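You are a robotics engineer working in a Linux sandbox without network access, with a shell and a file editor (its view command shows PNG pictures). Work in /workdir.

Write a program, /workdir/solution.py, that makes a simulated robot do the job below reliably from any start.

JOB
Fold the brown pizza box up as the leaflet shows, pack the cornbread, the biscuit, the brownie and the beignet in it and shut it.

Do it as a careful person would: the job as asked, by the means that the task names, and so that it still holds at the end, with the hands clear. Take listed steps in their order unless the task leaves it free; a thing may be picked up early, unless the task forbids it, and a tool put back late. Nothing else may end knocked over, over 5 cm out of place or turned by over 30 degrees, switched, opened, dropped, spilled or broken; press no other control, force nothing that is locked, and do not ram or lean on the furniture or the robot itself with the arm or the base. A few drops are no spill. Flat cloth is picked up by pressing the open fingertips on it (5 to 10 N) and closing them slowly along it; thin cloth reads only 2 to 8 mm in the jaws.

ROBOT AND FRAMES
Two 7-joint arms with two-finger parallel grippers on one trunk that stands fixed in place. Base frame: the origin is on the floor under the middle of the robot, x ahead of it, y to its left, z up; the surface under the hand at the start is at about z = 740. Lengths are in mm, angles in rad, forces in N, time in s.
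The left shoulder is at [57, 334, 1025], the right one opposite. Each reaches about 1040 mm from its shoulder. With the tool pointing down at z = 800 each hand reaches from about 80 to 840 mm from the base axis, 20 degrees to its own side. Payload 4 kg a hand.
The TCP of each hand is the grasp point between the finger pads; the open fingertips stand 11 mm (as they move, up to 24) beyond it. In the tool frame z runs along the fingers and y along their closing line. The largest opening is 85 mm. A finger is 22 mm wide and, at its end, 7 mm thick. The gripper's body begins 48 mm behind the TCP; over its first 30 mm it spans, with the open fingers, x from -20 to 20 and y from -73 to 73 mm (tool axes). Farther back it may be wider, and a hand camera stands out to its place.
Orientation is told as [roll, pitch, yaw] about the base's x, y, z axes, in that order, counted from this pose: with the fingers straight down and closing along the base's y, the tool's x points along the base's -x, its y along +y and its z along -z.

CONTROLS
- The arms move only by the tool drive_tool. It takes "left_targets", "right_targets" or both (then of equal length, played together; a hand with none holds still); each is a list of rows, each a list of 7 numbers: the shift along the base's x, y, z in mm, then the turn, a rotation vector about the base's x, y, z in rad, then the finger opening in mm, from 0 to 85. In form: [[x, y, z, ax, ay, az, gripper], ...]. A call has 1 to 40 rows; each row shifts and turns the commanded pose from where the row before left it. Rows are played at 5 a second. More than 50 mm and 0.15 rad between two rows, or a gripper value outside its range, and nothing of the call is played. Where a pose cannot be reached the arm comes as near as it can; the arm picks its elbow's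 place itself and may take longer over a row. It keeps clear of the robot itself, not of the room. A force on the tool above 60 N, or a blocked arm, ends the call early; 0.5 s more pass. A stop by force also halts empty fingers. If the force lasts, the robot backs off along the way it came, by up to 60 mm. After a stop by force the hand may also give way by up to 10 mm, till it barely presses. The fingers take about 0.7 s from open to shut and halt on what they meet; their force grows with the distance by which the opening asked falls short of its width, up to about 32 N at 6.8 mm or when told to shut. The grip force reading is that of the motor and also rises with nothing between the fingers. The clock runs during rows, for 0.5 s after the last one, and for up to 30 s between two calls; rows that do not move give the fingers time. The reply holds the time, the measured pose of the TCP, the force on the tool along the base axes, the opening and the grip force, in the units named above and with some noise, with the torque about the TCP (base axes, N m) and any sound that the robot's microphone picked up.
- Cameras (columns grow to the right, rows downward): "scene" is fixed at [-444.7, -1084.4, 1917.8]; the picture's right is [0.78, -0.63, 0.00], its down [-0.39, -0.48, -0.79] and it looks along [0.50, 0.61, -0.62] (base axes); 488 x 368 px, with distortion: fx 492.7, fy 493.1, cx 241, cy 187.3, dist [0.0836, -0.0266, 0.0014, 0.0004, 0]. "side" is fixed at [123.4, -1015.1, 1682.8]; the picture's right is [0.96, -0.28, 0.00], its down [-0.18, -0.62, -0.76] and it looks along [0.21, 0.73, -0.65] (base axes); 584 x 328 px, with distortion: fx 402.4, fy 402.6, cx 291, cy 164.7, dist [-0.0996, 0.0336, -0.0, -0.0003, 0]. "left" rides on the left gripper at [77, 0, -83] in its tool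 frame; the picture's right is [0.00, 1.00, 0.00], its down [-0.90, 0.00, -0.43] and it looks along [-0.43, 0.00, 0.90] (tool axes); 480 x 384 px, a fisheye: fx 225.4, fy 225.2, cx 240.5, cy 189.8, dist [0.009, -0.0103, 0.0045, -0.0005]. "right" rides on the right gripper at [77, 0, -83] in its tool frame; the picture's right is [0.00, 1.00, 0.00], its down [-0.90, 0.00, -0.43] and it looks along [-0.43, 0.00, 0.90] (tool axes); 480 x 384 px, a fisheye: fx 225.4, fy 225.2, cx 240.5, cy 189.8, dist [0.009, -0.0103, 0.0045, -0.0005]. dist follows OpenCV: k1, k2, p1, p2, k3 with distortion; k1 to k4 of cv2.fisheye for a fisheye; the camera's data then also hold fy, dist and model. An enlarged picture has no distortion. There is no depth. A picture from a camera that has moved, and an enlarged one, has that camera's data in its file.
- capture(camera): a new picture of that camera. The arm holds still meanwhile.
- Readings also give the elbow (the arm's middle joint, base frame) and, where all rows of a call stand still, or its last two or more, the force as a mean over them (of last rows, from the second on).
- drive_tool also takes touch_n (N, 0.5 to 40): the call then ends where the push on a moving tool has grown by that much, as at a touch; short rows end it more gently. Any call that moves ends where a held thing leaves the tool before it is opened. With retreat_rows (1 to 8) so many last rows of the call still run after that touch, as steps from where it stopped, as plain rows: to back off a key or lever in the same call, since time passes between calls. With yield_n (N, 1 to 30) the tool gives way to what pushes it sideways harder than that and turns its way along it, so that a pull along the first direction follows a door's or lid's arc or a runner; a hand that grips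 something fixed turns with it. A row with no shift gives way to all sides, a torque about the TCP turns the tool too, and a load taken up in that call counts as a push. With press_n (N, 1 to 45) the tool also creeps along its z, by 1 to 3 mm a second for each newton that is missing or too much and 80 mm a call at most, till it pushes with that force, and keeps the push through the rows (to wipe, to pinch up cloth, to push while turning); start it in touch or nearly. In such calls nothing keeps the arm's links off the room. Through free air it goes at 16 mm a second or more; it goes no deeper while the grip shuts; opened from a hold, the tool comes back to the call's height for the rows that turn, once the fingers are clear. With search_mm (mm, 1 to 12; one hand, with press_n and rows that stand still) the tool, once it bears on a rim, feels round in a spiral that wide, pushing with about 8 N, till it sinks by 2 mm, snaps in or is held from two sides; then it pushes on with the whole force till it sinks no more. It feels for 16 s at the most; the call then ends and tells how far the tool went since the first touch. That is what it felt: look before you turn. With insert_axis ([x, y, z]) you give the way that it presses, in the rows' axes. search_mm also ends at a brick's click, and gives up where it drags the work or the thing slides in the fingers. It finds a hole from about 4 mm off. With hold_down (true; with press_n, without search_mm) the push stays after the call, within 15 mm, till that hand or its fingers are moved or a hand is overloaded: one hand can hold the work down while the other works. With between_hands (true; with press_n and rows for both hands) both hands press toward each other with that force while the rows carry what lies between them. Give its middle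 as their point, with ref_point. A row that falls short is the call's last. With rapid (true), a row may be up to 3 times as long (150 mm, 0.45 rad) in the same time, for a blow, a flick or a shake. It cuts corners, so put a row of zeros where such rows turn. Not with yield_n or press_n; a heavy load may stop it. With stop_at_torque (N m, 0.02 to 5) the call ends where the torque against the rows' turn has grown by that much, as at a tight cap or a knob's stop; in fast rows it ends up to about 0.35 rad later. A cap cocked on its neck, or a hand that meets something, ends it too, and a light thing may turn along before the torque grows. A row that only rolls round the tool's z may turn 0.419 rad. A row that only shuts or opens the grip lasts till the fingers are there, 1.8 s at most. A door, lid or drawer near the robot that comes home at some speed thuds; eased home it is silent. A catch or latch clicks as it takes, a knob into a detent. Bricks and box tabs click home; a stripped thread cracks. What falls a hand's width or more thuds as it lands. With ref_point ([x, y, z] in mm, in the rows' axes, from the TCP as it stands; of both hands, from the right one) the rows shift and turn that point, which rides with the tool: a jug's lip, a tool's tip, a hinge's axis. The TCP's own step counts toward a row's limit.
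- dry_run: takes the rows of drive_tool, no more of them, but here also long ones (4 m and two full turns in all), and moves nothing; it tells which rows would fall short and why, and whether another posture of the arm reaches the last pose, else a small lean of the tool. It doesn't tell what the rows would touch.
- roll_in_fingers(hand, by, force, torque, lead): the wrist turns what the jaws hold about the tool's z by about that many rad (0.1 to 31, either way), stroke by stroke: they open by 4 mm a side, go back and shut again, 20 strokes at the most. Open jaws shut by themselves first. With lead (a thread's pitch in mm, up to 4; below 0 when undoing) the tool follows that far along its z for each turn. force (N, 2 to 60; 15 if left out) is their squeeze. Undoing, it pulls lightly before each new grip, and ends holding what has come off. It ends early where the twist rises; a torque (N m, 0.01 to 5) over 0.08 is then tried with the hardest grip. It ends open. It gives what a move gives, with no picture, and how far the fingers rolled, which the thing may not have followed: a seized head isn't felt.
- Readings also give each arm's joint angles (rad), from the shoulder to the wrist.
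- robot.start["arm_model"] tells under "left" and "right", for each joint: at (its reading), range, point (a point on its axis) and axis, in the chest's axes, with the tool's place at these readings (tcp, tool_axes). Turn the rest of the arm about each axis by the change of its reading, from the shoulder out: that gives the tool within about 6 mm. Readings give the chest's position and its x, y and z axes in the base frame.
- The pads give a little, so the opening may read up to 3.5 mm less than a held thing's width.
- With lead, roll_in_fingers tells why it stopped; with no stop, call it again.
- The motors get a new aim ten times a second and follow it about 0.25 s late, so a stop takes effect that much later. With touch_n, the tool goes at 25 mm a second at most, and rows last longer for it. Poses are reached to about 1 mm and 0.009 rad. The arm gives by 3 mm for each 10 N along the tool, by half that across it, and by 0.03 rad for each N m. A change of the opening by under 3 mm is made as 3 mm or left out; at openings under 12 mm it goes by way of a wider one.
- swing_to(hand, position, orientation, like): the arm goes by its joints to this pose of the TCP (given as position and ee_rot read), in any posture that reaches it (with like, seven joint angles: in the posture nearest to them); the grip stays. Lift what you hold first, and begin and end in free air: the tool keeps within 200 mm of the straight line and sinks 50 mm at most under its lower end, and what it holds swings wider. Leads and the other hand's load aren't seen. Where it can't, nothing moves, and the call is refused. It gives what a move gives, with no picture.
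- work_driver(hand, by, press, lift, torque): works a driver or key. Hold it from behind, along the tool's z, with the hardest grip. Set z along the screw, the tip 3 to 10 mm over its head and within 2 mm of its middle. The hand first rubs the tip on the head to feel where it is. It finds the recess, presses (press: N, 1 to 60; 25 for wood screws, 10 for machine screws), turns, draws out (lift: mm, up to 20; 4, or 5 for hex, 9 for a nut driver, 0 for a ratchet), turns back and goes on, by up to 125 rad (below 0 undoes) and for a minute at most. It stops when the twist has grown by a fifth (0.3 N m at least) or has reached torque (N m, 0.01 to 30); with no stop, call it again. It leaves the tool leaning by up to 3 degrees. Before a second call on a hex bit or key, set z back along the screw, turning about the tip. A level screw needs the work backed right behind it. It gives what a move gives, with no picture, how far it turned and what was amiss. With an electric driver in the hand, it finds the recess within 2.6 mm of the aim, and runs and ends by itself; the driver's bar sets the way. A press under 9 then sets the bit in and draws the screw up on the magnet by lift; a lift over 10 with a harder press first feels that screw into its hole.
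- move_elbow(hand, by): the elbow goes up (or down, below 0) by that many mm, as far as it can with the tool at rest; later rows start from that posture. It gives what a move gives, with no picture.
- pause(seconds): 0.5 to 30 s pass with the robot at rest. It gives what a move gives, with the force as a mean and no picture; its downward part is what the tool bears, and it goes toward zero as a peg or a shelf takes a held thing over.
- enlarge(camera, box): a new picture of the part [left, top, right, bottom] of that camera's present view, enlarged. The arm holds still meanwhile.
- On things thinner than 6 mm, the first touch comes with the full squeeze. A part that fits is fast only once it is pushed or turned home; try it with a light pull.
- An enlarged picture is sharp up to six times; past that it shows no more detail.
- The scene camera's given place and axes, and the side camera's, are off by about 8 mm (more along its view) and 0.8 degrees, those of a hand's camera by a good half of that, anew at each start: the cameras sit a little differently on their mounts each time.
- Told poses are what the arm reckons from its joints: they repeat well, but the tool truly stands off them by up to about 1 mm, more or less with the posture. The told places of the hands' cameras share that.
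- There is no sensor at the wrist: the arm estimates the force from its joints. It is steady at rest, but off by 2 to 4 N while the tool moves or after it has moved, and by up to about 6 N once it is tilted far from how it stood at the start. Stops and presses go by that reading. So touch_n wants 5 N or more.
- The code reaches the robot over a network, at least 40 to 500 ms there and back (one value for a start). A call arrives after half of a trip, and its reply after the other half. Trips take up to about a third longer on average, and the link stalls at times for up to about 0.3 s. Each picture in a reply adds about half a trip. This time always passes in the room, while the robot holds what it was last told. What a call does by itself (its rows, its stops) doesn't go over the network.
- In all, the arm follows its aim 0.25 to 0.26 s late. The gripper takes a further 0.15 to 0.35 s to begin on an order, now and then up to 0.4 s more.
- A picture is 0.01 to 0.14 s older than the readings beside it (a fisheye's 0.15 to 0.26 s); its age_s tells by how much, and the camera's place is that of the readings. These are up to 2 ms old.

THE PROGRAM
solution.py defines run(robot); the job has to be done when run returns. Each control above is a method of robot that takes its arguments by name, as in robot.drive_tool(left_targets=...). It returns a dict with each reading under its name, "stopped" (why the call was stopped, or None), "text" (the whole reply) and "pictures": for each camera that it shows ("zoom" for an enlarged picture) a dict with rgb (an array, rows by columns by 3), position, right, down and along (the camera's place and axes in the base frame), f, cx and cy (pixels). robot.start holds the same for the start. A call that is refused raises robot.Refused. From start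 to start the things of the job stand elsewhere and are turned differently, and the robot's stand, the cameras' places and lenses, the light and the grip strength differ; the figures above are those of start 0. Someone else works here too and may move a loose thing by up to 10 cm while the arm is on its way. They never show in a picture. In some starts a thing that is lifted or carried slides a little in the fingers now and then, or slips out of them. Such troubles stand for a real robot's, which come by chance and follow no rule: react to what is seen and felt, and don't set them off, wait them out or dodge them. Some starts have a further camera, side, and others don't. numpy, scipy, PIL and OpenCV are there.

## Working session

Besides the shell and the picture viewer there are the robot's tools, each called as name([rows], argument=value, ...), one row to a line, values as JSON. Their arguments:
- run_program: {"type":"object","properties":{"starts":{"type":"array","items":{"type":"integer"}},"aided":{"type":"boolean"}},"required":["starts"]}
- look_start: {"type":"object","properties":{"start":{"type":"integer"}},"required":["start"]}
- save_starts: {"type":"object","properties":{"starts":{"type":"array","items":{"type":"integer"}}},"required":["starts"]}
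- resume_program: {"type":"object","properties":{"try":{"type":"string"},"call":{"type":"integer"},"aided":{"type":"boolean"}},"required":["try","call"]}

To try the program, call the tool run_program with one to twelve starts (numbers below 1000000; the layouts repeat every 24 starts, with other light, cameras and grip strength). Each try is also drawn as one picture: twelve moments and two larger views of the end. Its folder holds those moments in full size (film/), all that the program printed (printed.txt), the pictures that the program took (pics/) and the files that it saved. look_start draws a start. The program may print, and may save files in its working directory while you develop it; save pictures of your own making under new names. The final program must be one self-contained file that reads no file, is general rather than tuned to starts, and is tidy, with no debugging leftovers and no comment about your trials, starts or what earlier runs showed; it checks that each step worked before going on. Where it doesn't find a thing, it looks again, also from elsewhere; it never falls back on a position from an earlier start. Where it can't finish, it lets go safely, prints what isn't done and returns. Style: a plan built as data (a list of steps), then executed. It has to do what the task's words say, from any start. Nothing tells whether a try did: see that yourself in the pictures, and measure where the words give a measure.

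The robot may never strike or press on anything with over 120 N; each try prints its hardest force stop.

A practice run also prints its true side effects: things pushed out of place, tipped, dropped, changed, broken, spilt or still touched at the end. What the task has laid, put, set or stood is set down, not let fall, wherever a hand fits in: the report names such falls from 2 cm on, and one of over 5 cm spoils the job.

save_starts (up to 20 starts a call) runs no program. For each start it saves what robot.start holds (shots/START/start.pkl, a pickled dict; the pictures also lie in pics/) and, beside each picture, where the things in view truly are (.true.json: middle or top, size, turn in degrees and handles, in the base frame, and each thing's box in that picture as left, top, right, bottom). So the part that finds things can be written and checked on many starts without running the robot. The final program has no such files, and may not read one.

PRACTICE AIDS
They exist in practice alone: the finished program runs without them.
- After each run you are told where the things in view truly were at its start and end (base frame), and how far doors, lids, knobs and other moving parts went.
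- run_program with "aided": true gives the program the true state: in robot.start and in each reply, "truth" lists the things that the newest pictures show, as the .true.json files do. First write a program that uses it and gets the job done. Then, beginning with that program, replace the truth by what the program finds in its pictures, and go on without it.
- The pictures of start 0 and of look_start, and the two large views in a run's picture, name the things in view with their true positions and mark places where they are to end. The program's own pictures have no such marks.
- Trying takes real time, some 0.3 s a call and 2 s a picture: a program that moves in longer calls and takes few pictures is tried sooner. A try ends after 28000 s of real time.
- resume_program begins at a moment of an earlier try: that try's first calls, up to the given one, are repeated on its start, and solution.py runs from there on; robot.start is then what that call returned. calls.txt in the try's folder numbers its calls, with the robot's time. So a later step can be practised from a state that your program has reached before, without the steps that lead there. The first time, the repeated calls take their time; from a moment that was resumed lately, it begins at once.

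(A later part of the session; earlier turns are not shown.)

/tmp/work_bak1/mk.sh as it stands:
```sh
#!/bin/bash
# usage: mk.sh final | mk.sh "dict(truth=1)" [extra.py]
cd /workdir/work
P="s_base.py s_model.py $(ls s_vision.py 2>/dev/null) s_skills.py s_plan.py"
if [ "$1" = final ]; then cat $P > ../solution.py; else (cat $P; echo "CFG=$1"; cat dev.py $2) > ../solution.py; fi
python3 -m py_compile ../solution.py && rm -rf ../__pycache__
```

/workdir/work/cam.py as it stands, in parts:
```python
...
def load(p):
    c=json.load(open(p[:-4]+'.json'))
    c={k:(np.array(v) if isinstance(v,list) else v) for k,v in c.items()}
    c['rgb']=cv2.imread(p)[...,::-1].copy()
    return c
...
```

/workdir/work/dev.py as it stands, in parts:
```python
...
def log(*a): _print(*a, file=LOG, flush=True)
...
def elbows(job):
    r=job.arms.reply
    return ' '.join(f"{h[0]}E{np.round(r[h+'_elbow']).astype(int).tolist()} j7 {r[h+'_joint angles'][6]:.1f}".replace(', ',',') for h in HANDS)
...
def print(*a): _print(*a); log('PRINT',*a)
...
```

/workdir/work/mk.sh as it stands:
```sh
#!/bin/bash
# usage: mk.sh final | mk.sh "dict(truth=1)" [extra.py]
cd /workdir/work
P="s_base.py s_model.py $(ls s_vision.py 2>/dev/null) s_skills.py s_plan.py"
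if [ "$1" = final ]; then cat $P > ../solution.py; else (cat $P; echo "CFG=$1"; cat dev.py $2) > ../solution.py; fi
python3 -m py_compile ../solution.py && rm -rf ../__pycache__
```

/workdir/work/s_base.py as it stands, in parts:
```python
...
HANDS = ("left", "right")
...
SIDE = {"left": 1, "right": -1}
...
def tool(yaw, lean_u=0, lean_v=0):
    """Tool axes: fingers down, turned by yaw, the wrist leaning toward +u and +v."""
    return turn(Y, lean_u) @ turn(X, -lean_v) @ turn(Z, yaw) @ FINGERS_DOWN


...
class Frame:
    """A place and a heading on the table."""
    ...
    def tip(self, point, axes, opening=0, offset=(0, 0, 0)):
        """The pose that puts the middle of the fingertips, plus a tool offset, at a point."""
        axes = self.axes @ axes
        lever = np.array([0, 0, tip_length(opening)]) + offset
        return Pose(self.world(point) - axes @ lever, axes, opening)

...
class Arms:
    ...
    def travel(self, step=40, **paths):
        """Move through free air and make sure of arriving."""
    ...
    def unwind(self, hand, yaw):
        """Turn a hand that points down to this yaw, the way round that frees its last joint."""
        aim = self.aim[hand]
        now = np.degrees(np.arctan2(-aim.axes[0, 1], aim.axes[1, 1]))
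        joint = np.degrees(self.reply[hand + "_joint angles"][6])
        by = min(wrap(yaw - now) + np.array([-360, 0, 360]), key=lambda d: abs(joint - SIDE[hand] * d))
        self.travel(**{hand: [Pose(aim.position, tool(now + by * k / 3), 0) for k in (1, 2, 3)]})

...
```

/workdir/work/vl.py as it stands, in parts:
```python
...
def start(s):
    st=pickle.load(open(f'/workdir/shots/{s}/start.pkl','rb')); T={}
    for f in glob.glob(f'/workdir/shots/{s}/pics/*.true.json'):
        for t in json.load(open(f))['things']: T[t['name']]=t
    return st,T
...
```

```bash
cd /workdir/runs; awk '/===== 7 /,/===== 8 /' 030_start49/log.txt | sed -n '8,12p' | cut -c1-250;  awk '/===== 1 /,/===== 2 /' 030_start49/log.txt | grep -E "drag" | sed -n '10,14p;22,26p' | cut -c1-220; cat ../work/tab2.py; python3 - <<'EOF'
import pickle,numpy as np
for s in range(24):
    try: st=pickle.load(open(f'/workdir/shots/{s}/start.pkl','rb'))
    except Exception as e: print(s,e); continue
    print(s,np.round(st['left_joint angles'],1),np.round(st['left_elbow']),np.round(st['right_joint angles'],1),np.round(st['right_elbow']))
m=st['arm_model']
for h in m:
    if h in('left','right'): print(h,m[h])
EOF
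```

```text
 t488 pre crease:769 l[-20,-231,7] F[1,-0,1] w0/18 e[5,-10,37] |  !stopped in row 2 (left hand): the arm was blocked; the commanded pose is now the measured one
PRINT fold the far wing: stopped in row 2 (left hand): the arm was blocked; the commanded pose is now the measured one
 t491 tra recover:1154 l[-20,-232,129] F[-1,-1,0] w0/18 r[143,-250,129] F[-0,-0,-2] w0/18 | box(421,-188,742,0,0)
 t492 tra watch:663 l[-20,-231,130] F[-1,-1,0] w0/19 r[143,-250,130] F[-1,0,-2] w0/19 | 
 t494 tra watch:666 l[1,20,175] F[3,-2,-1] w0/19 r[0,-199,175] F[1,-0,-1] w0/18 | 
 t56 tra drag:702 l[0,124,17] F[1,1,-2] w0/14 r[0,-270,17] F[-1,-0,0] w0/19 | 
 t58 pre drag:703 l[0,125,3] F[1,0,4] w0/14 e[0,0,3] r[1,-270,3] F[-2,2,6] w0/14 | 
 t59 pre drag:703 l[0,125,3] F[-1,3,12] w0/14 e[1,-1,9] r[1,-270,2] F[-3,1,14] w0/14 e[1,-0,6] | 
 t62 dra drag:704 l[-45,121,3] F[6,-2,10] w0/14 e[7,-0,9] r[3,-270,3] F[-4,0,14] w0/14 e[-0,-1,6] | box(434,-297,742,-6,0)
 t70 tra drag:702 l[0,124,17] F[2,-1,1] w0/14 r[0,-269,17] F[1,0,0] w0/18 | 
 t95 tra drag:702 l[0,124,17] F[1,-1,-1] w0/14 r[-0,-270,17] F[1,1,-1] w0/18 | 
 t96 pre drag:703 l[1,124,3] F[-0,0,6] w0/14 e[1,-0,3] r[-0,-270,3] F[-2,1,7] w0/14 | 
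 t97 pre drag:703 l[1,124,3] F[-1,1,12] w0/14 e[1,-1,7] r[0,-270,3] F[-1,2,11] w0/14 e[1,-0,5] | 
 t98 pre drag:703 l[1,124,3] F[0,1,14] w0/14 e[2,-1,9] r[0,-270,3] F[-1,1,13] w0/14 e[1,-1,6] | 
 t100 dra drag:704 l[-26,124,3] F[7,-1,10] w0/14 e[7,-1,9] r[-0,-270,3] F[-3,1,14] w0/14 e[-0,-1,6] | box(423,-296,742,-4,0)
import json,glob,pickle,numpy as np
for s in range(24):
    T={}
    for f in glob.glob(f'/workdir/shots/{s}/pics/*.true.json'):
        for t in json.load(open(f))['things']: T[t['name']]=t
    st=pickle.load(open(f'/workdir/shots/{s}/start.pkl','rb'))
    b=T['brown pizza box']; lf=T.get('box leaflet',{})
    F=np.array([T[n]['centre'][:2] for n in('cornbread','biscuit','brownie','beignet') if n in T])
    edge=204+50*int(round((lf['centre'][0]-537)/50))
    print(s,'edge',edge,'box',np.array(b['centre'][:2],int),'inset',int(b['centre'][0]-edge),'yaw',round(b['yaw']%360-180),'leaf',np.array(lf.get('centre')[:2],int),lf.get('yaw'),'food',F.mean(0).astype(int),'ymin',int(F[:,1].min()),'xmax',int(F[:,0].max()),[int(T[n]['yaw']) for n in ('cornbread',) if n in T],'L',np.round(st['left_position']).astype(int),'R',np.round(st['right_position']).astype(int))
0 [-0.7  0.4 -1.2  1.5  0.4  1.5  2.6] [ 187.  447. 1409.] [ 0.4  0.5 -0.3  1.4  0.2  1.2  2.4] [ 249. -251. 1392.]
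1 [ 0.2  0.4 -0.5  1.4  0.2  1.3  2.4] [ 228.  299. 1409.] [-0.5  0.6 -1.2  1.4  0.5  1.5  2.5] [ 248. -437. 1386.]
2 [-0.4  0.6 -1.2  1.4  0.6  1.5  2.4] [ 283.  432. 1367.] [-0.4  0.6 -1.   1.6  0.5  1.3  2.4] [ 274. -420. 1376.]
3 [-0.7  0.5 -1.2  1.6  0.5  1.4  2.6] [ 209.  462. 1395.] [ 0.1  0.6 -0.6  1.3  0.3  1.3  2.5] [ 291. -321. 1376.]
4 [ 0.1  0.2 -0.4  1.5  0.1  1.4  2.7] [ 145.  331. 1437.] [-0.   0.6 -0.7  1.3  0.3  1.4  2.5] [ 279. -343. 1384.]
5 [ 0.5  0.5  1.   1.4 -0.4  1.5 -2.7] [ 240.  246. 1396.] [ 0.   0.6 -0.6  1.4  0.3  1.3  2.5] [ 289. -331. 1378.]
6 [-0.1  0.5 -0.7  1.4  0.3  1.4  2.5] [ 270.  353. 1389.] [-0.2  0.5 -0.9  1.4  0.4  1.4  2.5] [ 261. -385. 1390.]
7 [-0.9  0.6 -1.5  1.6  0.6  1.5  2.5] [ 192.  513. 1380.] [ 0.7  0.3 -0.1  1.5  0.   1.3  2.4] [ 165. -252. 1425.]
8 [ 0.6  0.6  1.1  1.5 -0.5  1.4 -2.7] [ 257.  194. 1371.] [ 0.   0.6 -0.6  1.4  0.3  1.3  2.5] [ 286. -337. 1380.]
9 [ 0.1  0.2 -0.4  1.5  0.1  1.4  2.7] [ 147.  331. 1437.] [-0.2  0.3 -0.8  1.5  0.2  1.4  2.5] [ 176. -360. 1428.]
10 [-0.2  0.4 -0.6  1.5  0.2  1.3  2.7] [ 224.  366. 1411.] [-0.2  0.5 -0.8  1.3  0.4  1.5  2.5] [ 262. -373. 1392.]
11 [-0.6  0.6 -1.1  1.6  0.5  1.3  2.6] [ 239.  460. 1383.] [-0.2  0.6 -0.9  1.4  0.4  1.4  2.5] [ 273. -384. 1383.]
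12 [-0.   0.5 -0.5  1.5  0.2  1.2  2.6] [ 251.  343. 1399.] [-0.1  0.3 -0.7  1.5  0.2  1.4  2.5] [ 195. -344. 1423.]
13 [-0.2  0.4 -0.6  1.5  0.3  1.3  2.7] [ 232.  368. 1407.] [-0.4  0.5 -1.1  1.4  0.5  1.5  2.5] [ 252. -425. 1387.]
14 [-0.5  0.6 -0.8  1.4  0.4  1.3  2.8] [ 255.  437. 1382.] [ 0.1  0.6 -0.6  1.2  0.3  1.4  2.5] [ 296. -313. 1373.]
15 [ 0.4  0.4 -0.3  1.3  0.1  1.4  2.4] [ 219.  273. 1410.] [-0.6  0.7 -1.4  1.6  0.7  1.5  2.3] [ 263. -495. 1355.]
16 [ 0.4  0.7  1.1  1.3 -0.6  1.5 -2.5] [ 314.  224. 1343.] [ 0.1  0.6 -0.6  1.3  0.3  1.4  2.5] [ 294. -319. 1375.]
17 [-0.4  0.2 -0.5  1.6  0.1  1.3  3. ] [ 149.  370. 1434.] [ 0.1  0.4 -0.6  1.5  0.2  1.4  2.4] [ 216. -322. 1415.]
18 [-0.5  0.6 -1.2  1.4  0.5  1.5  2.5] [ 247.  441. 1385.] [-0.1  0.6 -0.8  1.4  0.4  1.3  2.5] [ 286. -361. 1378.]
19 [-0.1  0.6 -0.8  1.4  0.4  1.3  2.5] [ 281.  365. 1381.] [-0.3  0.3 -0.8  1.5  0.2  1.4  2.6] [ 160. -364. 1432.]
20 [-0.6  0.6 -1.2  1.6  0.5  1.4  2.5] [ 230.  464. 1386.] [-0.1  0.6 -0.8  1.3  0.4  1.4  2.5] [ 280. -361. 1382.]
21 [-0.5  0.8 -1.2  1.4  0.7  1.4  2.5] [ 311.  489. 1323.] [-0.4  0.5 -1.1  1.4  0.5  1.5  2.5] [ 244. -428. 1391.]
22 [-0.4  0.4 -0.8  1.4  0.3  1.5  2.7] [ 206.  391. 1415.] [ 0.   0.6 -0.7  1.3  0.4  1.4  2.5] [ 293. -329. 1375.]
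23 [ 0.5  0.3  1.   1.7 -0.2  1.3 -2.6] [ 162.  281. 1430.] [ 0.8  0.3  0.   1.4 -0.   1.4  2.3] [ 163. -230. 1420.]
left {'at': [0.51924, 0.25988, 0.97756, 1.65335, -0.22166, 1.34774, -2.64871], 'range': [[-3.05433, 3.05433], [-2.19911, 2.19911], [-3.05433, 3.05433], [0.03491, 2.53073], [-3.05433, 3.05433], [-2.04204, 2.04204], [-3.05433, 3.05433]], 'point': [[60.0, 330.0, -128.4], [62.7, 334.7, 0.0], [112.8, 313.4, 203.3], [162.4, 280.9, 405.3], [344.1, 371.3, 357.5], [435.2, 420.0, 333.8], [435.1, 419.5, 166.4]], 'axis': [[0.0, 0.0, -1.0], [0.4962, 0.8682, 0.0], [0.2232, -0.1275, 0.9664], [-0.4183, 0.8829, 0.2131], [0.859, 0.4608, -0.2229], [-0.473, 0.8811, -0.0012], [-0.0009, -0.0019, -1.0]], 'slides': [False, False, False, False, False, False, False], 'tcp': [435.0, 419.3, 24.3], 'tool_axes': [[-1.0, 0.0002, 0.0009], [0.0002, 1.0, -0.0019], [-0.0009, -0.0019, -1.0]]}
right {'at': [0.80896, 0.34889, 0.01449, 1.36537, -0.00384, 1.42768, 2.3466], 'range': [[-3.05433, 3.05433], [-2.19911, 2.19911], [-3.05433, 3.05433], [0.03491, 2.53073], [-3.05433, 3.05433], [-2.04204, 2.04204], [-3.05433, 3.05433]], 'point': [[60.0, -330.0, -128.4], [63.9, -333.7, 0.0], [118.1, -286.1, 197.7], [163.2, -229.6, 395.4], [303.2, -77.9, 365.5], [376.5, -3.0, 350.4], [376.5, -3.1, 182.9]], 'axis': [[0.0, 0.0, 1.0], [-0.7235, 0.6903, 0.0], [-0.236, -0.2473, -0.9398], [-0.714, 0.7001, -0.005], [-0.6934, -0.7062, 0.143], [-0.7136, 0.7005, -0.0012], [-0.0006, 0.0011, 1.0]], 'slides': [False, False, False, False, False, False, False], 'tcp': [376.6, -3.2, 40.9], 'tool_axes': [[-1.0, 0.0004, -0.0006], [0.0004, 1.0, -0.0011], [0.0006, -0.0011, -1.0]]}
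```

View /workdir/runs/030_start49/film.png

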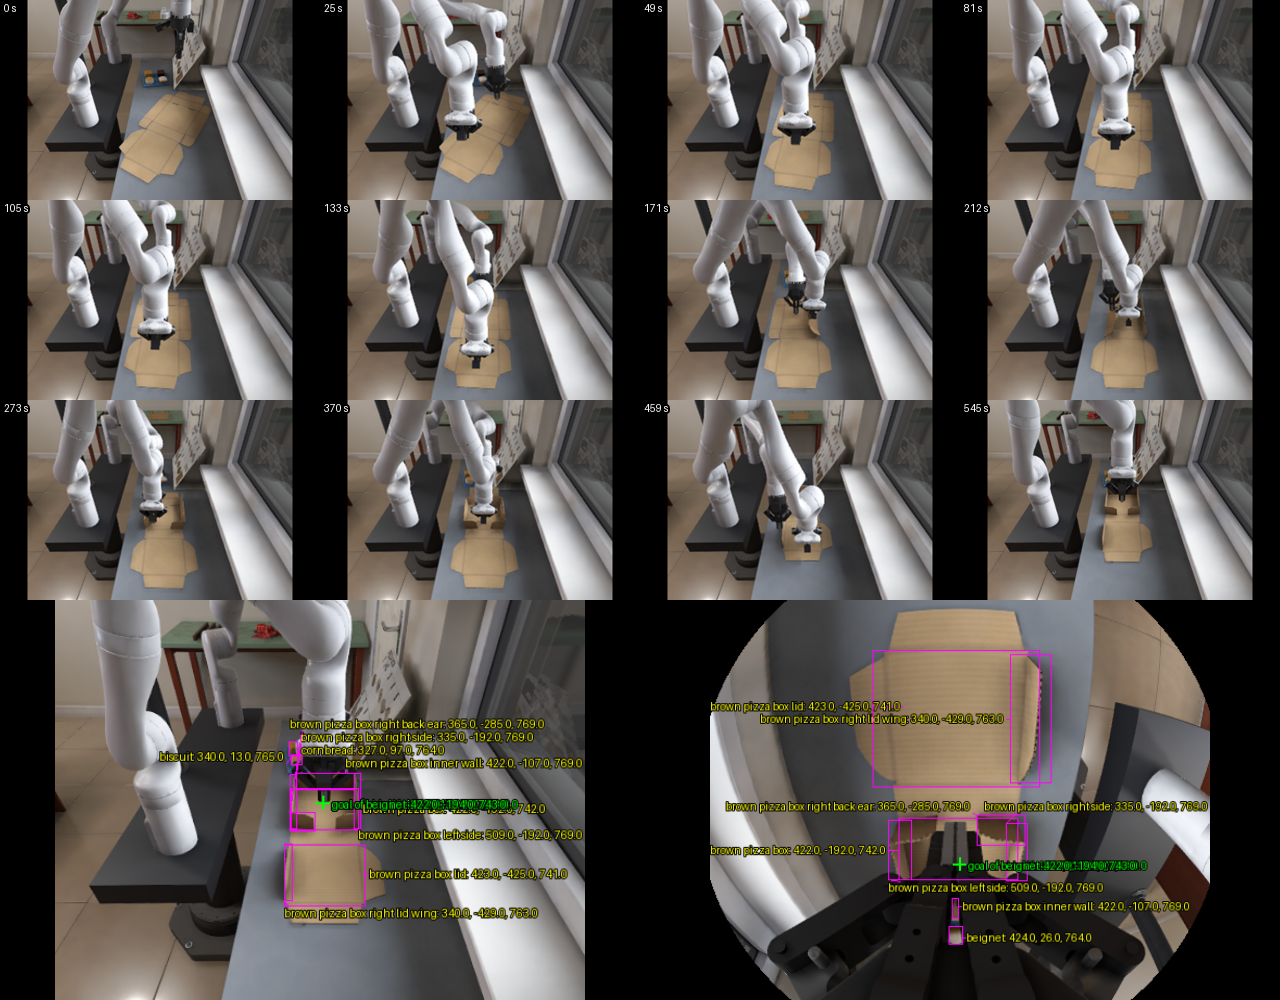

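```bash
cd /workdir/runs; ls 030_start53 030_start53/pics | head -20; python3 - <<'EOF'
import pickle,glob,numpy as np,json
np.set_printoptions(precision=2,suppress=True)
for r in ('030_start48','030_start49','030_start50','030_start52','026_start32','026_start40','030_start55'):
    d=pickle.load(open(f'/workdir/runs/{r}/look001.pkl','rb'))
    print(r,*[np.array(s[2]['left_joint angles']) for s in d['shots'][::2]])
    print('      R',*[np.array(s[2]['right_joint angles']) for s in d['shots'][::2]])
EOF
grep -n -B2 -A3 "left the tool" 030_start5[02]/log.txt | cut -c13-230; grep -n -B4 -A2 "cannot reach" 030_start52/log.txt | cut -c1-420 | head -8;  grep -n -B5 -A6 "has been moved" 030_start54/log.txt | cut -c1-220
```

```text
030_start53:
calls.txt
film
film.png
log.txt
pics
printed.txt
solution.py

030_start53/pics:
000_left.json
000_left.png
000_right.json
000_right.png
000_scene.json
000_scene.png
000_side.json
000_side.png
006_left.json
006_left.png
log.txt-257-FOOD 35 corn[383.  128.9  20.6]r10e[ 3.  -7.1] bisc[356.1 218.5  -0.2]r10e[0.1 0.5] brow[299.6 111.3 103. ]r10e[ 1.6 -0.7] beig[275.1 193.8  28.4]r10e[ 1.1 -0.2] 
log.txt-258- t552 tra pack:1063 l[5,235,27] F[0,-0,-2] w60/0 | 
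log.txt:259: t554 set grasp:1023 l[4,235,24] F[-0,-1,-2] w49/0 |  !stopped in row 4 (left hand): the held thing left the tool; the commanded pose is now the measured one
log.txt-260- t555 hol holds:1014 l[5,235,23] F[-0,-0,-2] w46/0 r[0,-330,270] F[2,0,2] w0/26 | 
log.txt-261- t557 hol holds:1014 l[5,235,23] F[-0,-1,-2] w46/0 r[0,-330,270] F[2,1,1] w0/26 | 
log.txt-262- t558 hol holds:1014 l[5,235,23] F[-0,-0,-2] w46/1 r[0,-330,270] F[2,0,2] w0/27 | 

log.txt-289-FOOD 41 bisc[356.3 219.5  -3. ]r10e[0.3 1.5] 
log.txt-290- t595 tra pack:1063 l[-21,318,27] F[0,1,-1] w66/0 | 
log.txt:291: t597 set grasp:1023 l[-21,318,23] F[0,-1,0] w50/0 |  !stopped in row 4 (left hand): the held thing left the tool; the commanded pose is now the measured one
log.txt-292- t598 hol holds:1014 l[-21,318,23] F[0,-1,0] w50/0 r[-1,-330,270] F[3,1,1] w0/26 | 
log.txt-293- t600 hol holds:1014 l[-21,318,23] F[0,-1,0] w50/0 r[-1,-330,270] F[3,1,1] w0/27 | 
log.txt-294- t601 hol holds:1014 l[-21,318,23] F[0,-1,0] w50/0 r[-1,-330,270] F[3,1,1] w0/27 | 

log.txt-352- t679 hol holds:1014 l[-101,293,24] F[0,0,2] w51/2 r[-0,-330,270] F[3,1,1] w0/26 | 
log.txt-353- t680 hol holds:1014 l[-101,293,24] F[0,0,2] w51/3 r[-0,-330,270] F[3,1,0] w0/26 | 
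log.txt:354: t682 tra pack:1067 l[-101,293,57] F[-1,-1,0] w50/0 e[1,0,-26] | beig(273,194,764,0) !stopped in row 3 (left hand): the held thing left the tool; the commanded pose is now the measured one
log.txt-355- t683 hol holds:1014 l[-101,293,57] F[-1,-1,1] w50/0 r[-0,-330,270] F[3,1,1] w0/26 | 
log.txt-356- t684 hol holds:1014 l[-101,292,57] F[-1,-1,0] w50/0 r[-0,-330,270] F[3,1,1] w0/26 | 
log.txt-357- t685 hol holds:1014 l[-101,292,57] F[-1,-1,1] w50/0 r[-0,-330,270] F[3,1,1] w0/27 | 
log.txt:358:PRINT pack the beignet: stopped in row 3 (left hand): the held thing left the tool; the commanded pose is now the measured one
log.txt-359- t687 set let_go:202 l[-100,293,62] F[-1,-1,1] w70/0 | 
log.txt-360- t689 tra recover:1154 l[-100,293,130] F[-1,-1,-2] w70/0 r[-0,-330,270] F[3,1,0] w0/27 | 
log.txt-361- t690 tra watch:663 l[-100,293,130] F[-1,-1,-2] w70/0 r[-0,-330,270] F[3,1,0] w0/27 | 

log.txt-265-FOOD 35 corn[352.9 107.9  79.4]r10e[ -1.1 -10.1] bisc[377.2 199.4 -12. ]r10e[ 2.2 -0.6] brow[272.8 135.9  71.8]r10e[ 0.8 -3.1] beig[294.9 220.3  76.8]r10e[ 1.9 -0.7] 
log.txt-266- t537 tra pack:1063 l[-14,268,26] F[-1,0,2] w60/0 | 
log.txt:267: t539 set grasp:1023 l[-14,267,26] F[-1,-0,2] w56/0 |  !stopped in row 4 (left hand): the held thing left the tool; the commanded pose is now the measured one
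log.txt-268- t540 hol holds:1014 l[-13,267,24] F[-1,0,2] w45/19 r[-2,-330,270] F[0,-1,-1] w0/21 | 
log.txt-269- t541 hol holds:1014 l[-13,267,24] F[-0,0,2] w47/2 r[-2,-330,270] F[0,-1,-1] w0/20 | 
log.txt-270- t542 hol holds:1014 l[-13,267,24] F[-0,0,2] w47/2 r[-2,-330,270] F[0,-1,-1] w0/21 | 

log.txt-348- t639 hol holds:1014 l[-99,285,24] F[-1,-0,2] w42/2 r[1,-329,269] F[-0,-1,-1] w0/20 | 
log.txt-349- t641 hol holds:1014 l[-99,285,24] F[-1,-0,1] w42/2 r[1,-329,269] F[-0,-1,-1] w0/20 | 
log.txt:350: t642 tra pack:1067 l[-100,284,84] F[1,2,-2] w42/2 | brow(272,138,819,0) !stopped in row 5 (left hand): the held thing left the tool; the commanded pose is now the measured one
log.txt-351- t644 hol holds:1014 l[-100,284,83] F[1,2,-2] w42/2 r[1,-329,269] F[-0,-1,-1] w0/20 | 
log.txt-352- t645 hol holds:1014 l[-100,284,83] F[1,1,-2] w42/2 r[1,-329,269] F[-0,-1,-1] w0/20 | 
log.txt-353- t646 hol holds:1014 l[-100,284,83] F[1,2,-2] w42/1 r[1,-329,269] F[-0,-1,-1] w0/20 | 

log.txt-358- t653 set let_go:202 l[-100,284,26] F[-0,2,-0] w52/0 | brow(272,139,762,0)
log.txt-359- t655 tra set_down:1052 l[-100,285,111] F[0,0,-1] w52/0 | 
log.txt:360:PRINT pack the brownie: stopped in row 5 (left hand): the held thing left the tool; the commanded pose is now the measured one
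log.txt-361- t657 set let_go:202 l[-100,285,116] F[0,0,-2] w72/0 | 
log.txt-362- t658 tra recover:1154 l[-100,285,130] F[-1,1,-1] w72/0 r[1,-329,269] F[-0,-1,-1] w0/20 | 
log.txt-363- t659 tra watch:663 l[-100,285,130] F[-1,1,-1] w72/0 r[1,-329,269] F[-0,-1,-1] w0/21 | 

log.txt-406- t714 hol holds:1014 l[-73,371,23] F[-1,1,0] w52/3 r[-0,-330,270] F[-1,-1,-1] w0/20 | 
log.txt-407- t715 hol holds:1014 l[-73,371,23] F[-1,1,0] w52/3 r[-0,-330,270] F[-1,-1,-1] w0/21 | 
log.txt:408: t716 tra pack:1067 l[-73,371,48] F[2,1,-1] w50/0 e[0,-0,-36] | beig(292,221,764,0) !stopped in row 3 (left hand): the held thing left the tool; the commanded pose is now the measured one
log.txt-409- t717 hol holds:1014 l[-73,371,48] F[1,1,-0] w50/0 r[-0,-330,270] F[-1,-1,-1] w0/20 | 
log.txt-410- t718 hol holds:1014 l[-73,371,48] F[1,1,-0] w50/0 r[-0,-330,270] F[-1,-1,-1] w0/20 | 
log.txt-411- t719 hol holds:1014 l[-73,371,48] F[1,1,-0] w50/0 r[-0,-330,270] F[-1,-1,-1] w0/20 | 
log.txt:412:PRINT pack the beignet: stopped in row 3 (left hand): the held thing left the tool; the commanded pose is now the measured one
log.txt-413- t721 set let_go:202 l[-72,371,53] F[1,1,-0] w70/0 | 
log.txt-414- t723 tra recover:1154 l[-72,371,131] F[0,-1,-1] w70/0 r[-0,-330,270] F[-1,-1,-1] w0/20 | 
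log.txt-415- t724 tra watch:663 l[-72,371,130] F[0,-1,-1] w70/0 r[-0,-330,270] F[-1,-0,-1] w0/20 | 
168-LOOK 22 [ 367.9 -154.8   -0. ] err [ 0.7 -0.6 -0.1] lE[190,128,1370] j7 -2.5 rE[120,-319,1441] j7 -1.3 
169- t351 tra hover:675 l[-127,-200,110] F[-0,1,-1] w0/18 e[16,30,9] r[20,-250,100] F[0,-0,-1] w0/21 |  !left hand out of reach, approached as far as the arm can: row 8 (row 8: the arm would meet the other arm; short by 35.0 mm and 0.017 rad)
170- t352 tra hover:675 l[-128,-203,109] F[0,1,-2] w0/19 e[15,27,8] r[20,-251,100] F[-0,-1,-1] w0/20 |  !left hand out of reach, approached as far as the arm can: row 1 (row 1: the arm would meet the other arm; short by 31.0 mm and 0.017 rad)
171- t353 tra hover:675 l[-129,-204,108] F[1,1,1] w0/19 e[14,26,7] r[20,-249,100] F[-1,-1,-1] w0/19 |  !left hand out of reach, approached as far as the arm can: row 1 (row 1: the arm would meet the other arm; short by 30.0 mm and 0.017 rad)
172:PRINT fold the near wing: a hand cannot reach its place
173- t354 tra recover:1154 l[-129,-205,130] F[-1,1,-2] w0/19 r[20,-250,130] F[-0,-1,-2] w0/20 | 
174- t355 tra watch:663 l[-129,-204,130] F[-1,1,-2] w0/19 r[20,-250,130] F[-0,-1,-2] w0/20 | 
--
340- t588 tra pack:1056 l[-80,371,133] F[1,-1,1] w66/0 | 
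341-FOOD 53 beig[344.6 225.4  -0. ]r10e[ 0.6 -0.6] 
342-GRIP Grip(heading=np.float64(269.9612068484271), lean=0, width=54)
343- t590 tra pack:1056 l[-79,369,74] F[2,-0,1] w66/0 | 
344-FOOD 54 
345:PRINT pack the beignet: the beignet has been moved
346- t592 set let_go:202 l[-79,369,81] F[2,-1,0] w85/0 | 
347- t593 tra recover:1154 l[-79,370,130] F[0,-1,-0] w85/0 r[2,-330,271] F[-0,0,2] w0/18 | 
348- t594 tra watch:663 l[-79,370,130] F[0,-1,-0] w85/0 r[2,-330,271] F[-0,0,2] w0/18 | 
349- t597 tra watch:666 l[0,19,175] F[0,0,-2] w0/18 r[1,-330,270] F[-1,1,2] w0/17 | 
350-LOOK 55 [ 421.  -144.7   -0.6] err [ 2.5  0.2 -0.1] lE[203,100,1347] j7 -2.3 rE[131,-459,1419] j7 0.4 
351- t600 tra seek:968 l[-81,339,190] F[2,-1,-1] w0/18 | Traceback (most recent call last):
  File "<stdin>", line 5, in <module>
KeyError: 'left_joint angles'
```

```bash
cd /workdir/runs; sed -n '176,200p' 030_start52/log.txt | cut -c1-260 | grep -v "watch\|recover"; cat > ../work/mv.py <<'EOF'
# report jumps of things that the robot did not cause (food before its pack step; box between looks without contact)
import sys,re,glob,numpy as np
for run in sys.argv[1:]:
  for f in sorted(glob.glob(f'/workdir/runs/{run}*/log.txt')):
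    last={}; step=''
    for i,l in enumerate(open(f)):
        if l.startswith('====='): step=l.split(' t')[0]+l[6:30]
        for n,v in re.findall(r'(box|corn|bisc|brow|beig)\(([-\d,.]+)\)',l):
            v=np.array(v.split(','),float)
            if n in last and np.abs(v-last[n])[:2].max()>8 and not re.search('drag|pack:|set_down',l): print(f.split('/')[-2],i+1,n,last[n],v,l[:40].strip())
            last[n]=v
EOF
python3 ../work/mv.py 026 030 | cut -c1-150; for f in 030*/log.txt; do echo $f $(grep -c "out of reach" $f) $(grep "out of reach" $f | awk '{print $3}' | sort | uniq -c | tr '\n' ' '); done
```

```text
LOOK 23 [ 367.9 -154.9   -0. ] err [ 0.6 -0.8 -0.1] nwg=1 lE[194,123,1366] j7 -2.4 rE[126,-326,1440] j7 -1.3 
 t361 tra hover:675 l[-136,-219,104] F[0,1,0] w0/19 e[7,11,3] r[20,-250,99] F[0,-1,-1] w0/20 |  !left hand out of reach, approached as far as the arm can: row 8 (row 8: the arm would meet the other arm; short by 14.0 mm and 0.0 rad)
 t362 tra hover:675 l[-136,-219,104] F[0,1,-0] w0/19 e[7,11,3] r[20,-249,100] F[-0,-0,-1] w0/20 |  !left hand out of reach, approached as far as the arm can: row 1 (row 1: the arm would meet the other arm; short by 13.0 mm and 0.0 rad)
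 t363 tra hover:675 l[-137,-220,103] F[1,1,-0] w0/18 e[6,10,2] r[20,-251,100] F[-0,-0,-1] w0/20 |  !left hand out of reach, approached as far as the arm can: row 1 (row 1: the arm would meet the other arm; short by 12.0 mm and 0.0 rad)
PRINT fold the near wing: a hand cannot reach its place
LOOK 24 [ 367.8 -154.9   -0. ] err [ 0.5 -0.8 -0.1] nwg=1 lE[192,124,1367] j7 -2.4 rE[123,-337,1441] j7 -1.3 
 t370 tra hover:675 l[-137,-220,103] F[1,1,0] w0/18 e[6,9,2] r[20,-251,98] F[0,1,-0] w0/20 |  !left hand out of reach, approached as far as the arm can: row 8 (row 8: the arm would meet the other arm; short by 12.0 mm and 0.0 rad)
 t372 tra hover:675 l[-143,-228,102] F[-2,1,-1] w0/18 r[19,-249,101] F[0,0,-1] w0/20 | 
LOOK 25 [ 367.1 -155.3    0. ] err [-0.2 -1.1  0.1] lE[133,-28,1234] j7 -2.8 rE[226,-437,1396] j7 -0.7 
 t374 tra crease:767 l[-143,-230,13] F[-1,1,-0] w0/18 r[20,-250,18] F[-0,-0,0] w0/20 | 
 t376 pre crease:769 r[21,-250,7] F[-3,-1,15] w0/16 e[0,0,6] l[-142,-231,2] F[-1,2,8] w0/19 e[-0,-0,5] | box(367,-154,742,0,0)
 t378 pre crease:769 r[21,-250,6] F[-3,0,33] w0/15 e[1,0,14] | 
 t380  crease:772 l[-132,-232,2] F[-15,5,6] w0/18 e[-14,-2,5] r[21,-250,6] F[3,1,31] w0/15 e[5,0,14] | 
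 t383  crease:773 l[-115,-232,37] F[-11,3,6] w0/18 e[-11,-2,4] | box(368,-154,742,0,0) nwg49
 t385  crease:774 l[-145,-230,2] F[-1,1,0] w0/19 | nwg21
 t389  crease:776 l[-100,-230,33] F[-4,0,-2] w0/18 e[-3,-0,-2] | nwg82
 t391  crease:780 l[-61,-231,19] F[-3,0,5] w0/18 e[-2,-1,3] | box(368,-154,741,0,0) nwg151
 t400  crease:782 l[-60,-231,18] F[-3,-1,4] w0/18 r[21,-250,6] F[3,1,32] w0/15 | nwg153
 t403  crease:783 l[-123,-230,103] F[0,1,-1] w0/18 | box(368,-154,742,0,0) nwg91
 t404 tra crease:785 r[16,-250,100] F[0,-1,0] w0/20 | box(367,-154,742,0,0)
026_start40 80 box [ 385. -212.  741.    0.    0.] [ 418. -194.  742.   13.    0.] t161  fold_ears:816 r[-41,-79,26] F[0,-
026_start40 113 box [ 387. -210.  741.    2.    0.] [ 412. -176.  744.   13.    2.] t211  fold_ears:816 r[-48,-75,23] F[-10
030_start48/log.txt 0
030_start49/log.txt 0
030_start50/log.txt 0
030_start51/log.txt 0
030_start52/log.txt 7 7 hover:675
030_start53/log.txt 12 12 survey:1131
030_start54/log.txt 0
030_start55/log.txt 0
```

View /workdir/runs/030_start53/film.png

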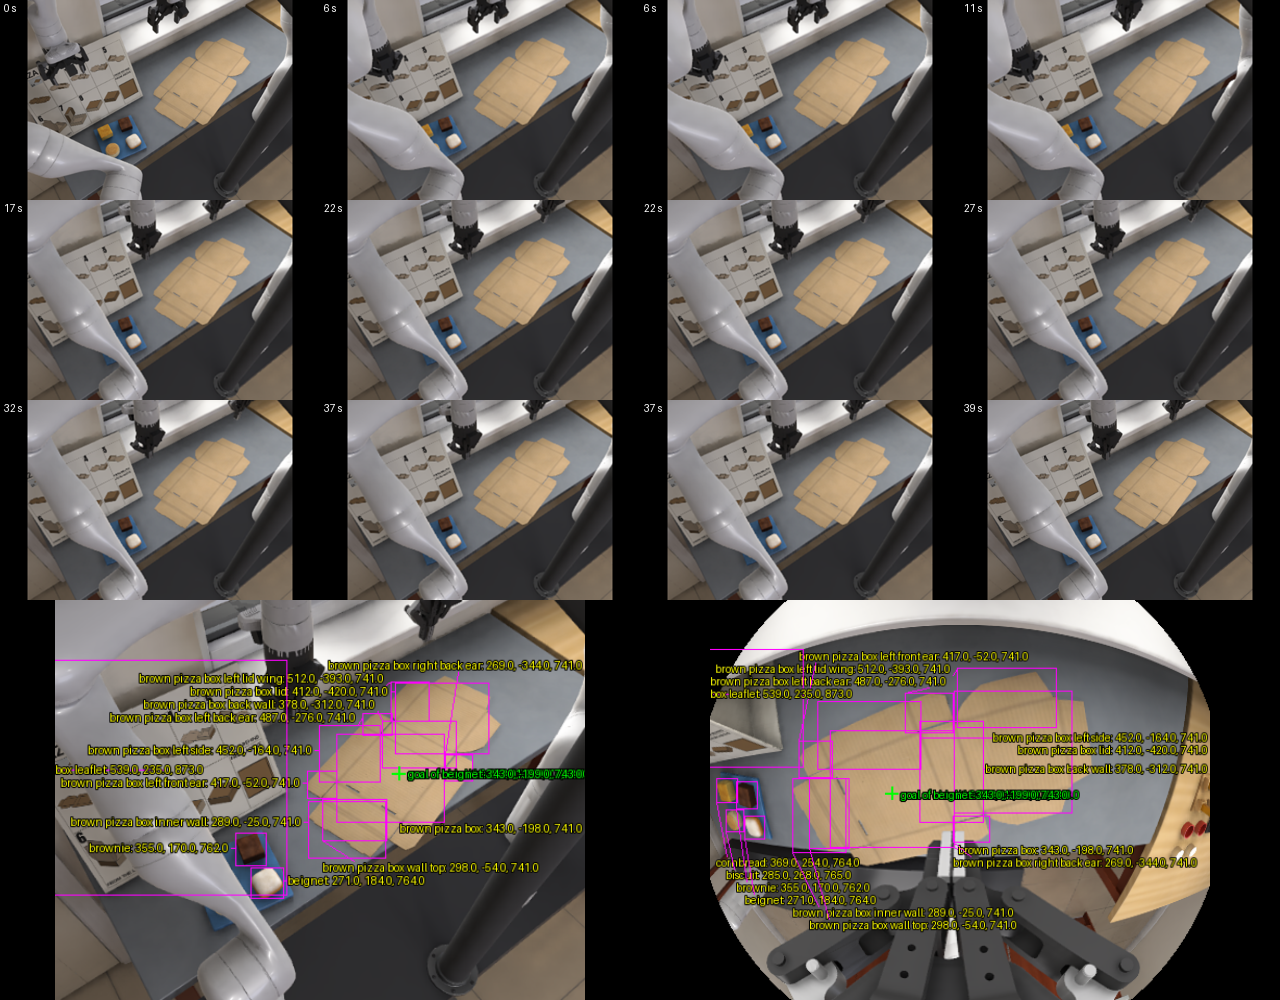

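```bash
cd /workdir/work; cat > x2.py <<'EOF'
def survey(job, attempt=0):
    arms=job.arms
    def J(t): log('JJ',t,*[np.array(arms.reply[h+'_joint angles']) for h in HANDS],elbows(job))
    J('start')
    for hand in HANDS: arms.unwind(hand, 180); J('unw')
    for x, y, height in ((350, -100, 300), (440, -165, 260)):
        try: arms.travel(**{hand: Frame().tip((x, y + 160 * SIDE[hand], height), tool(180)) for hand in HANDS})
        except Trouble as e: log(e)
        J('tr')
PLAN=[PLAN[0]._replace(action=survey,is_done=lambda j:True)]
EOF
./mk.sh "dict(fine=1)" x2.py
```

```text
(no output)
```

run_program(starts=[53], aided=true)

```text
start 53: the program ran to its end; ended at 19 s after 10 calls; force stops 0; side effects: none; picture: runs/031_start53/film.png
truly, at the start (base frame, mm): brown pizza box middle [343.0, -198.0, 741.0], turned -163.0 degrees; cornbread middle [369.0, 254.0, 764.0], turned 174.0 degrees; brown pizza box inside top [343.0, -199.0, 743.0], turned -163.0 degrees; biscuit middle [285.0, 268.0, 765.0], turned 170.0 degrees; brownie middle [355.0, 170.0, 762.0], turned 167.0 degrees; beignet middle [271.0, 184.0, 764.0], turned 177.0 degrees; box leaflet middle [539.0, 235.0, 873.0], turned -90.0 degrees; blue serving board middle [320.0, 219.0, 745.0], turned 170.0 degrees; brown pizza box left front ear middle [417.0, -52.0, 741.0], turned to -0.0 degrees (shut 90.0, open 0.0); brown pizza box left side middle [452.0, -164.0, 741.0], turned to -0.0 degrees (shut 90.0, open 0.0); brown pizza box front wall middle [307.0, -84.0, 741.0], turned to -0.0 degrees (shut 90.0, open 0.0); brown pizza box wall top middle [298.0, -54.0, 741.0], turned to -0.0 degrees (shut 90.0, open 0.0); brown pizza box inner wall middle [289.0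, -25.0, 741.0], turned to -0.0 degrees (shut 90.0, open 0.0); brown pizza box left back ear middle [487.0, -276.0, 741.0], turned to 0.0 degrees (shut 90.0, open 0.0); brown pizza box back wall middle [378.0, -312.0, 741.0], turned to -0.0 degrees (shut 90.0, open 0.0); brown pizza box right front ear middle [199.0, -119.0, 741.0], turned to -0.0 degrees (shut 90.0, open 0.0)
truly, at the end (base frame, mm): brown pizza box middle [343.0, -198.0, 741.0], turned -163.0 degrees; cornbread middle [369.0, 254.0, 764.0], turned 174.0 degrees; brown pizza box inside top [343.0, -199.0, 743.0], turned -163.0 degrees; biscuit middle [285.0, 268.0, 765.0], turned 170.0 degrees; brownie middle [355.0, 170.0, 762.0], turned 167.0 degrees; beignet middle [271.0, 184.0, 764.0], turned 177.0 degrees; brown pizza box back wall middle [378.0, -312.0, 741.0], turned to -0.0 degrees (shut 90.0, open 0.0); brown pizza box left back ear middle [487.0, -276.0, 741.0], turned to 0.0 degrees (shut 90.0, open 0.0); brown pizza box lid middle [412.0, -420.0, 741.0], turned to 0.0 degrees (shut 90.0, open 0.0); brown pizza box left lid wing middle [512.0, -393.0, 741.0], turned to 0.0 degrees (shut 90.0, open 0.0); brown pizza box left front ear middle [417.0, -52.0, 741.0], turned to -0.0 degrees (shut 90.0, open 0.0); brown pizza box inner wall middle [289.0, -25.0, 741.0], turned to -0.0 degrees (shut 90.0, open 0.0); brown pizza box left side middle [452.0, -164.0, 741.0], turned to -0.0 degrees (shut 90.0, open 0.0); brown pizza box wall top middle [298.0, -54.0, 741.0], turned to -0.0 degrees (shut 90.0, open 0.0); box leaflet middle [539.0, 235.0, 873.0], turned -90.0 degrees; brown pizza box right back ear middle [269.0, -344.0, 741.0], turned to 0.0 degrees (shut 90.0, open 0.0)
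truly, parts that move: brown pizza box left front ear turns from 90 (shut) to 0 (open) degrees: -0 at the start, -0 to -0 on the way, -0 at the end; brown pizza box left side turns from 90 (shut) to 0 (open) degrees: -0 at the start, -0 to -0 on the way, -0 at the end; brown pizza box front wall turns from 90 (shut) to 0 (open) degrees: -0 at the start, -0 to -0 on the way, -0 at the end; brown pizza box wall top turns from 90 (shut) to 0 (open) degrees: -0 at the start, -0 to -0 on the way, -0 at the end; brown pizza box inner wall turns from 90 (shut) to 0 (open) degrees: -0 at the start, -0 to -0 on the way, -0 at the end; brown pizza box left back ear turns from 90 (shut) to 0 (open) degrees: 0 at the start, 0 to 0 on the way, 0 at the end; brown pizza box back wall turns from 90 (shut) to 0 (open) degrees: -0 at the start, -0 to -0 on the way, -0 at the end; brown pizza box right front ear turns from 90 (shut) to 0 (open) degrees: -0 at the start, -0 to -0 on the way, -0 at the end
The box is folded, packed and shut.
```

```bash
cd /workdir/runs; grep -E "JJ|lE" 031_start53/log.txt | cut -c1-200; for f in 030*/log.txt 026*/log.txt; do echo $f $(grep -E "^FOOD 1 " -A6 $f | grep -m1 -o "lE.*j7.*j7 [-0-9.]*"); done
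```

```text
JJ start [ 2.4 -0.8  1.4  1.6  0.8  1.6  2.2] [ 0.3  0.4 -0.4  1.3  0.1  1.5  2.5] lE[282,536,1318] j7 2.2 rE[207,-295,1417] j7 2.5
      lE[233,493,1372] j7 1.4 rE[207,-295,1417] j7 2.5 [ 2.3 -0.6  1.7  1.6  0.6  1.5  1.4] Fo [ 0.2 -0.1  0.1]
      lE[199,435,1408] j7 0.5 rE[207,-295,1417] j7 2.5 [ 2.4 -0.4  2.   1.6  0.4  1.4  0.5] Fo [ 0.2 -0.1  0.3]
      lE[180,391,1424] j7 -0.4 rE[207,-295,1417] j7 2.5 [ 2.6 -0.3  2.2  1.6  0.3  1.3 -0.4] Fo [ 0.8 -0.2  0.3]
JJ unw [ 2.6 -0.3  2.2  1.6  0.3  1.3 -0.4] [ 0.3  0.4 -0.4  1.3  0.1  1.5  2.5] lE[180,391,1424] j7 -0.4 rE[207,-295,1417] j7 2.5
      lE[180,392,1424] j7 -0.4 rE[197,-279,1419] j7 1.5 [ 0.4  0.4 -0.2  1.3  0.1  1.5  1.5] Fo [-0.2  0.3 -0.3]
      lE[180,392,1424] j7 -0.4 rE[185,-265,1421] j7 0.5 [ 0.5  0.3 -0.   1.4  0.   1.4  0.5] Fo [-0.2  0.4  0. ]
      lE[180,392,1424] j7 -0.4 rE[176,-250,1421] j7 -0.5 [ 0.6  0.3  0.2  1.4 -0.1  1.4 -0.5] Fo [-0.2  0.7  0.1]
JJ unw [ 2.6 -0.3  2.2  1.6  0.3  1.3 -0.4] [ 0.6  0.3  0.2  1.4 -0.1  1.4 -0.5] lE[180,392,1424] j7 -0.4 rE[176,-250,1421] j7 -0.5
JJ tr [ 3.  -0.4  2.   1.6  0.3  1.4 -1.1] [ 0.5 -0.   0.2  1.8  0.   1.3 -0.2] lE[208,335,1419] j7 -1.1 rE[54,-339,1445] j7 -0.2
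JJ tr [ 3.1 -0.8  1.6  1.5  0.8  1.6 -1.4] [ 0.3  0.2  0.4  1.7 -0.1  1.2  0. ] lE[349,340,1330] j7 -1.4 rE[135,-311,1439] j7 0.0
030_start48/log.txt lE[321,209,1332] j7 -2.1 rE[269,-214,1371] j7 -0.8
030_start49/log.txt lE[266,11,1206] j7 -2.4 rE[191,-431,1412] j7 -0.8
030_start50/log.txt lE[235,101,1331] j7 -2.2 rE[233,-388,1404] j7 -0.8
030_start51/log.txt lE[254,116,1331] j7 -2.1 rE[263,-354,1393] j7 -0.9
030_start52/log.txt lE[171,123,1374] j7 -2.4 rE[194,-366,1422] j7 -0.5
030_start53/log.txt
030_start54/log.txt lE[292,30,1207] j7 -2.4 rE[294,-413,1365] j7 -0.9
030_start55/log.txt lE[202,170,1387] j7 -2.5 rE[306,-284,1363] j7 -0.8
026_start32/log.txt lE[305,129,1301] j7 -2.4 rE[245,-327,1403] j7 -1.0
026_start33/log.txt lE[273,77,1285] j7 -2.1 rE[185,-385,1423] j7 -0.8
026_start35/log.txt lE[282,96,1296] j7 -2.2 rE[357,-386,1318] j7 -1.0
026_start40/log.txt lE[281,141,1328] j7 -2.6 rE[258,-353,1395] j7 -0.5
```

save_starts(starts=[1000,1001,1002,1003,1004,1005,1006,1007,1008,1009,1010,1011,1012,1013,1014,1015,1016,1017,1018,1019])

```text
shots/1000: start.pkl, pics/000_scene.true.json, pics/000_right.true.json, pics/000_left.true.json, pics/000_side.true.json
shots/1001: start.pkl, pics/000_scene.true.json, pics/000_right.true.json, pics/000_left.true.json, pics/000_side.true.json
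shots/1002: start.pkl, pics/000_scene.true.json, pics/000_right.true.json, pics/000_left.true.json, pics/000_side.true.json
shots/1003: start.pkl, pics/000_scene.true.json, pics/000_right.true.json, pics/000_left.true.json, pics/000_side.true.json
shots/1004: start.pkl, pics/000_scene.true.json, pics/000_right.true.json, pics/000_left.true.json, pics/000_side.true.json
shots/1005: start.pkl, pics/000_scene.true.json, pics/000_right.true.json, pics/000_left.true.json, pics/000_side.true.json
shots/1006: start.pkl, pics/000_scene.true.json, pics/000_right.true.json, pics/000_left.true.json, pics/000_side.true.json
shots/1007: start.pkl, pics/000_scene.true.json, pics/000_right.true.json, pics/000_left.true.json, pics/000_side.true.json
shots/1008: start.pkl, pics/000_scene.true.json, pics/000_right.true.json, pics/000_left.true.json, pics/000_side.true.json
shots/1009: start.pkl, pics/000_scene.true.json, pics/000_right.true.json, pics/000_left.true.json, pics/000_side.true.json
shots/1010: start.pkl, pics/000_scene.true.json, pics/000_right.true.json, pics/000_left.true.json, pics/000_side.true.json
shots/1011: start.pkl, pics/000_scene.true.json, pics/000_right.true.json, pics/000_left.true.json, pics/000_side.true.json
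shots/1012: start.pkl, pics/000_scene.true.json, pics/000_right.true.json, pics/000_left.true.json, pics/000_side.true.json
shots/1013: start.pkl, pics/000_scene.true.json, pics/000_right.true.json, pics/000_left.true.json, pics/000_side.true.json
shots/1014: start.pkl, pics/000_scene.true.json, pics/000_right.true.json, pics/000_left.true.json, pics/000_side.true.json
shots/1015: start.pkl, pics/000_scene.true.json, pics/000_right.true.json, pics/000_left.true.json, pics/000_side.true.json
shots/1016: start.pkl, pics/000_scene.true.json, pics/000_right.true.json, pics/000_left.true.json, pics/000_side.true.json
shots/1017: start.pkl, pics/000_scene.true.json, pics/000_right.true.json, pics/000_left.true.json, pics/000_side.true.json
shots/1018: start.pkl, pics/000_scene.true.json, pics/000_right.true.json, pics/000_left.true.json, pics/000_side.true.json
shots/1019: start.pkl, pics/000_scene.true.json, pics/000_right.true.json, pics/000_left.true.json, pics/000_side.true.json
```

save_starts(starts=[1020,1021,1022,1023,1024,1025,1026,1027,1028,1029,1030,1031,1032,1033,1034,1035,1036,1037,1038,1039])

```text
shots/1020: start.pkl, pics/000_scene.true.json, pics/000_right.true.json, pics/000_left.true.json, pics/000_side.true.json
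shots/1021: start.pkl, pics/000_scene.true.json, pics/000_right.true.json, pics/000_left.true.json, pics/000_side.true.json
shots/1022: start.pkl, pics/000_scene.true.json, pics/000_right.true.json, pics/000_left.true.json, pics/000_side.true.json
shots/1023: start.pkl, pics/000_scene.true.json, pics/000_right.true.json, pics/000_left.true.json, pics/000_side.true.json
shots/1024: start.pkl, pics/000_scene.true.json, pics/000_right.true.json, pics/000_left.true.json, pics/000_side.true.json
shots/1025: start.pkl, pics/000_scene.true.json, pics/000_right.true.json, pics/000_left.true.json, pics/000_side.true.json
shots/1026: start.pkl, pics/000_scene.true.json, pics/000_right.true.json, pics/000_left.true.json, pics/000_side.true.json
shots/1027: start.pkl, pics/000_scene.true.json, pics/000_right.true.json, pics/000_left.true.json, pics/000_side.true.json
shots/1028: start.pkl, pics/000_scene.true.json, pics/000_right.true.json, pics/000_left.true.json, pics/000_side.true.json
shots/1029: start.pkl, pics/000_scene.true.json, pics/000_right.true.json, pics/000_left.true.json, pics/000_side.true.json
shots/1030: start.pkl, pics/000_scene.true.json, pics/000_right.true.json, pics/000_left.true.json, pics/000_side.true.json
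shots/1031: start.pkl, pics/000_scene.true.json, pics/000_right.true.json, pics/000_left.true.json, pics/000_side.true.json
shots/1032: start.pkl, pics/000_scene.true.json, pics/000_right.true.json, pics/000_left.true.json, pics/000_side.true.json
shots/1033: start.pkl, pics/000_scene.true.json, pics/000_right.true.json, pics/000_left.true.json, pics/000_side.true.json
shots/1034: start.pkl, pics/000_scene.true.json, pics/000_right.true.json, pics/000_left.true.json, pics/000_side.true.json
shots/1035: start.pkl, pics/000_scene.true.json, pics/000_right.true.json, pics/000_left.true.json, pics/000_side.true.json
shots/1036: start.pkl, pics/000_scene.true.json, pics/000_right.true.json, pics/000_left.true.json, pics/000_side.true.json
shots/1037: start.pkl, pics/000_scene.true.json, pics/000_right.true.json, pics/000_left.true.json, pics/000_side.true.json
shots/1038: start.pkl, pics/000_scene.true.json, pics/000_right.true.json, pics/000_left.true.json, pics/000_side.true.json
shots/1039: start.pkl, pics/000_scene.true.json, pics/000_right.true.json, pics/000_left.true.json, pics/000_side.true.json
```

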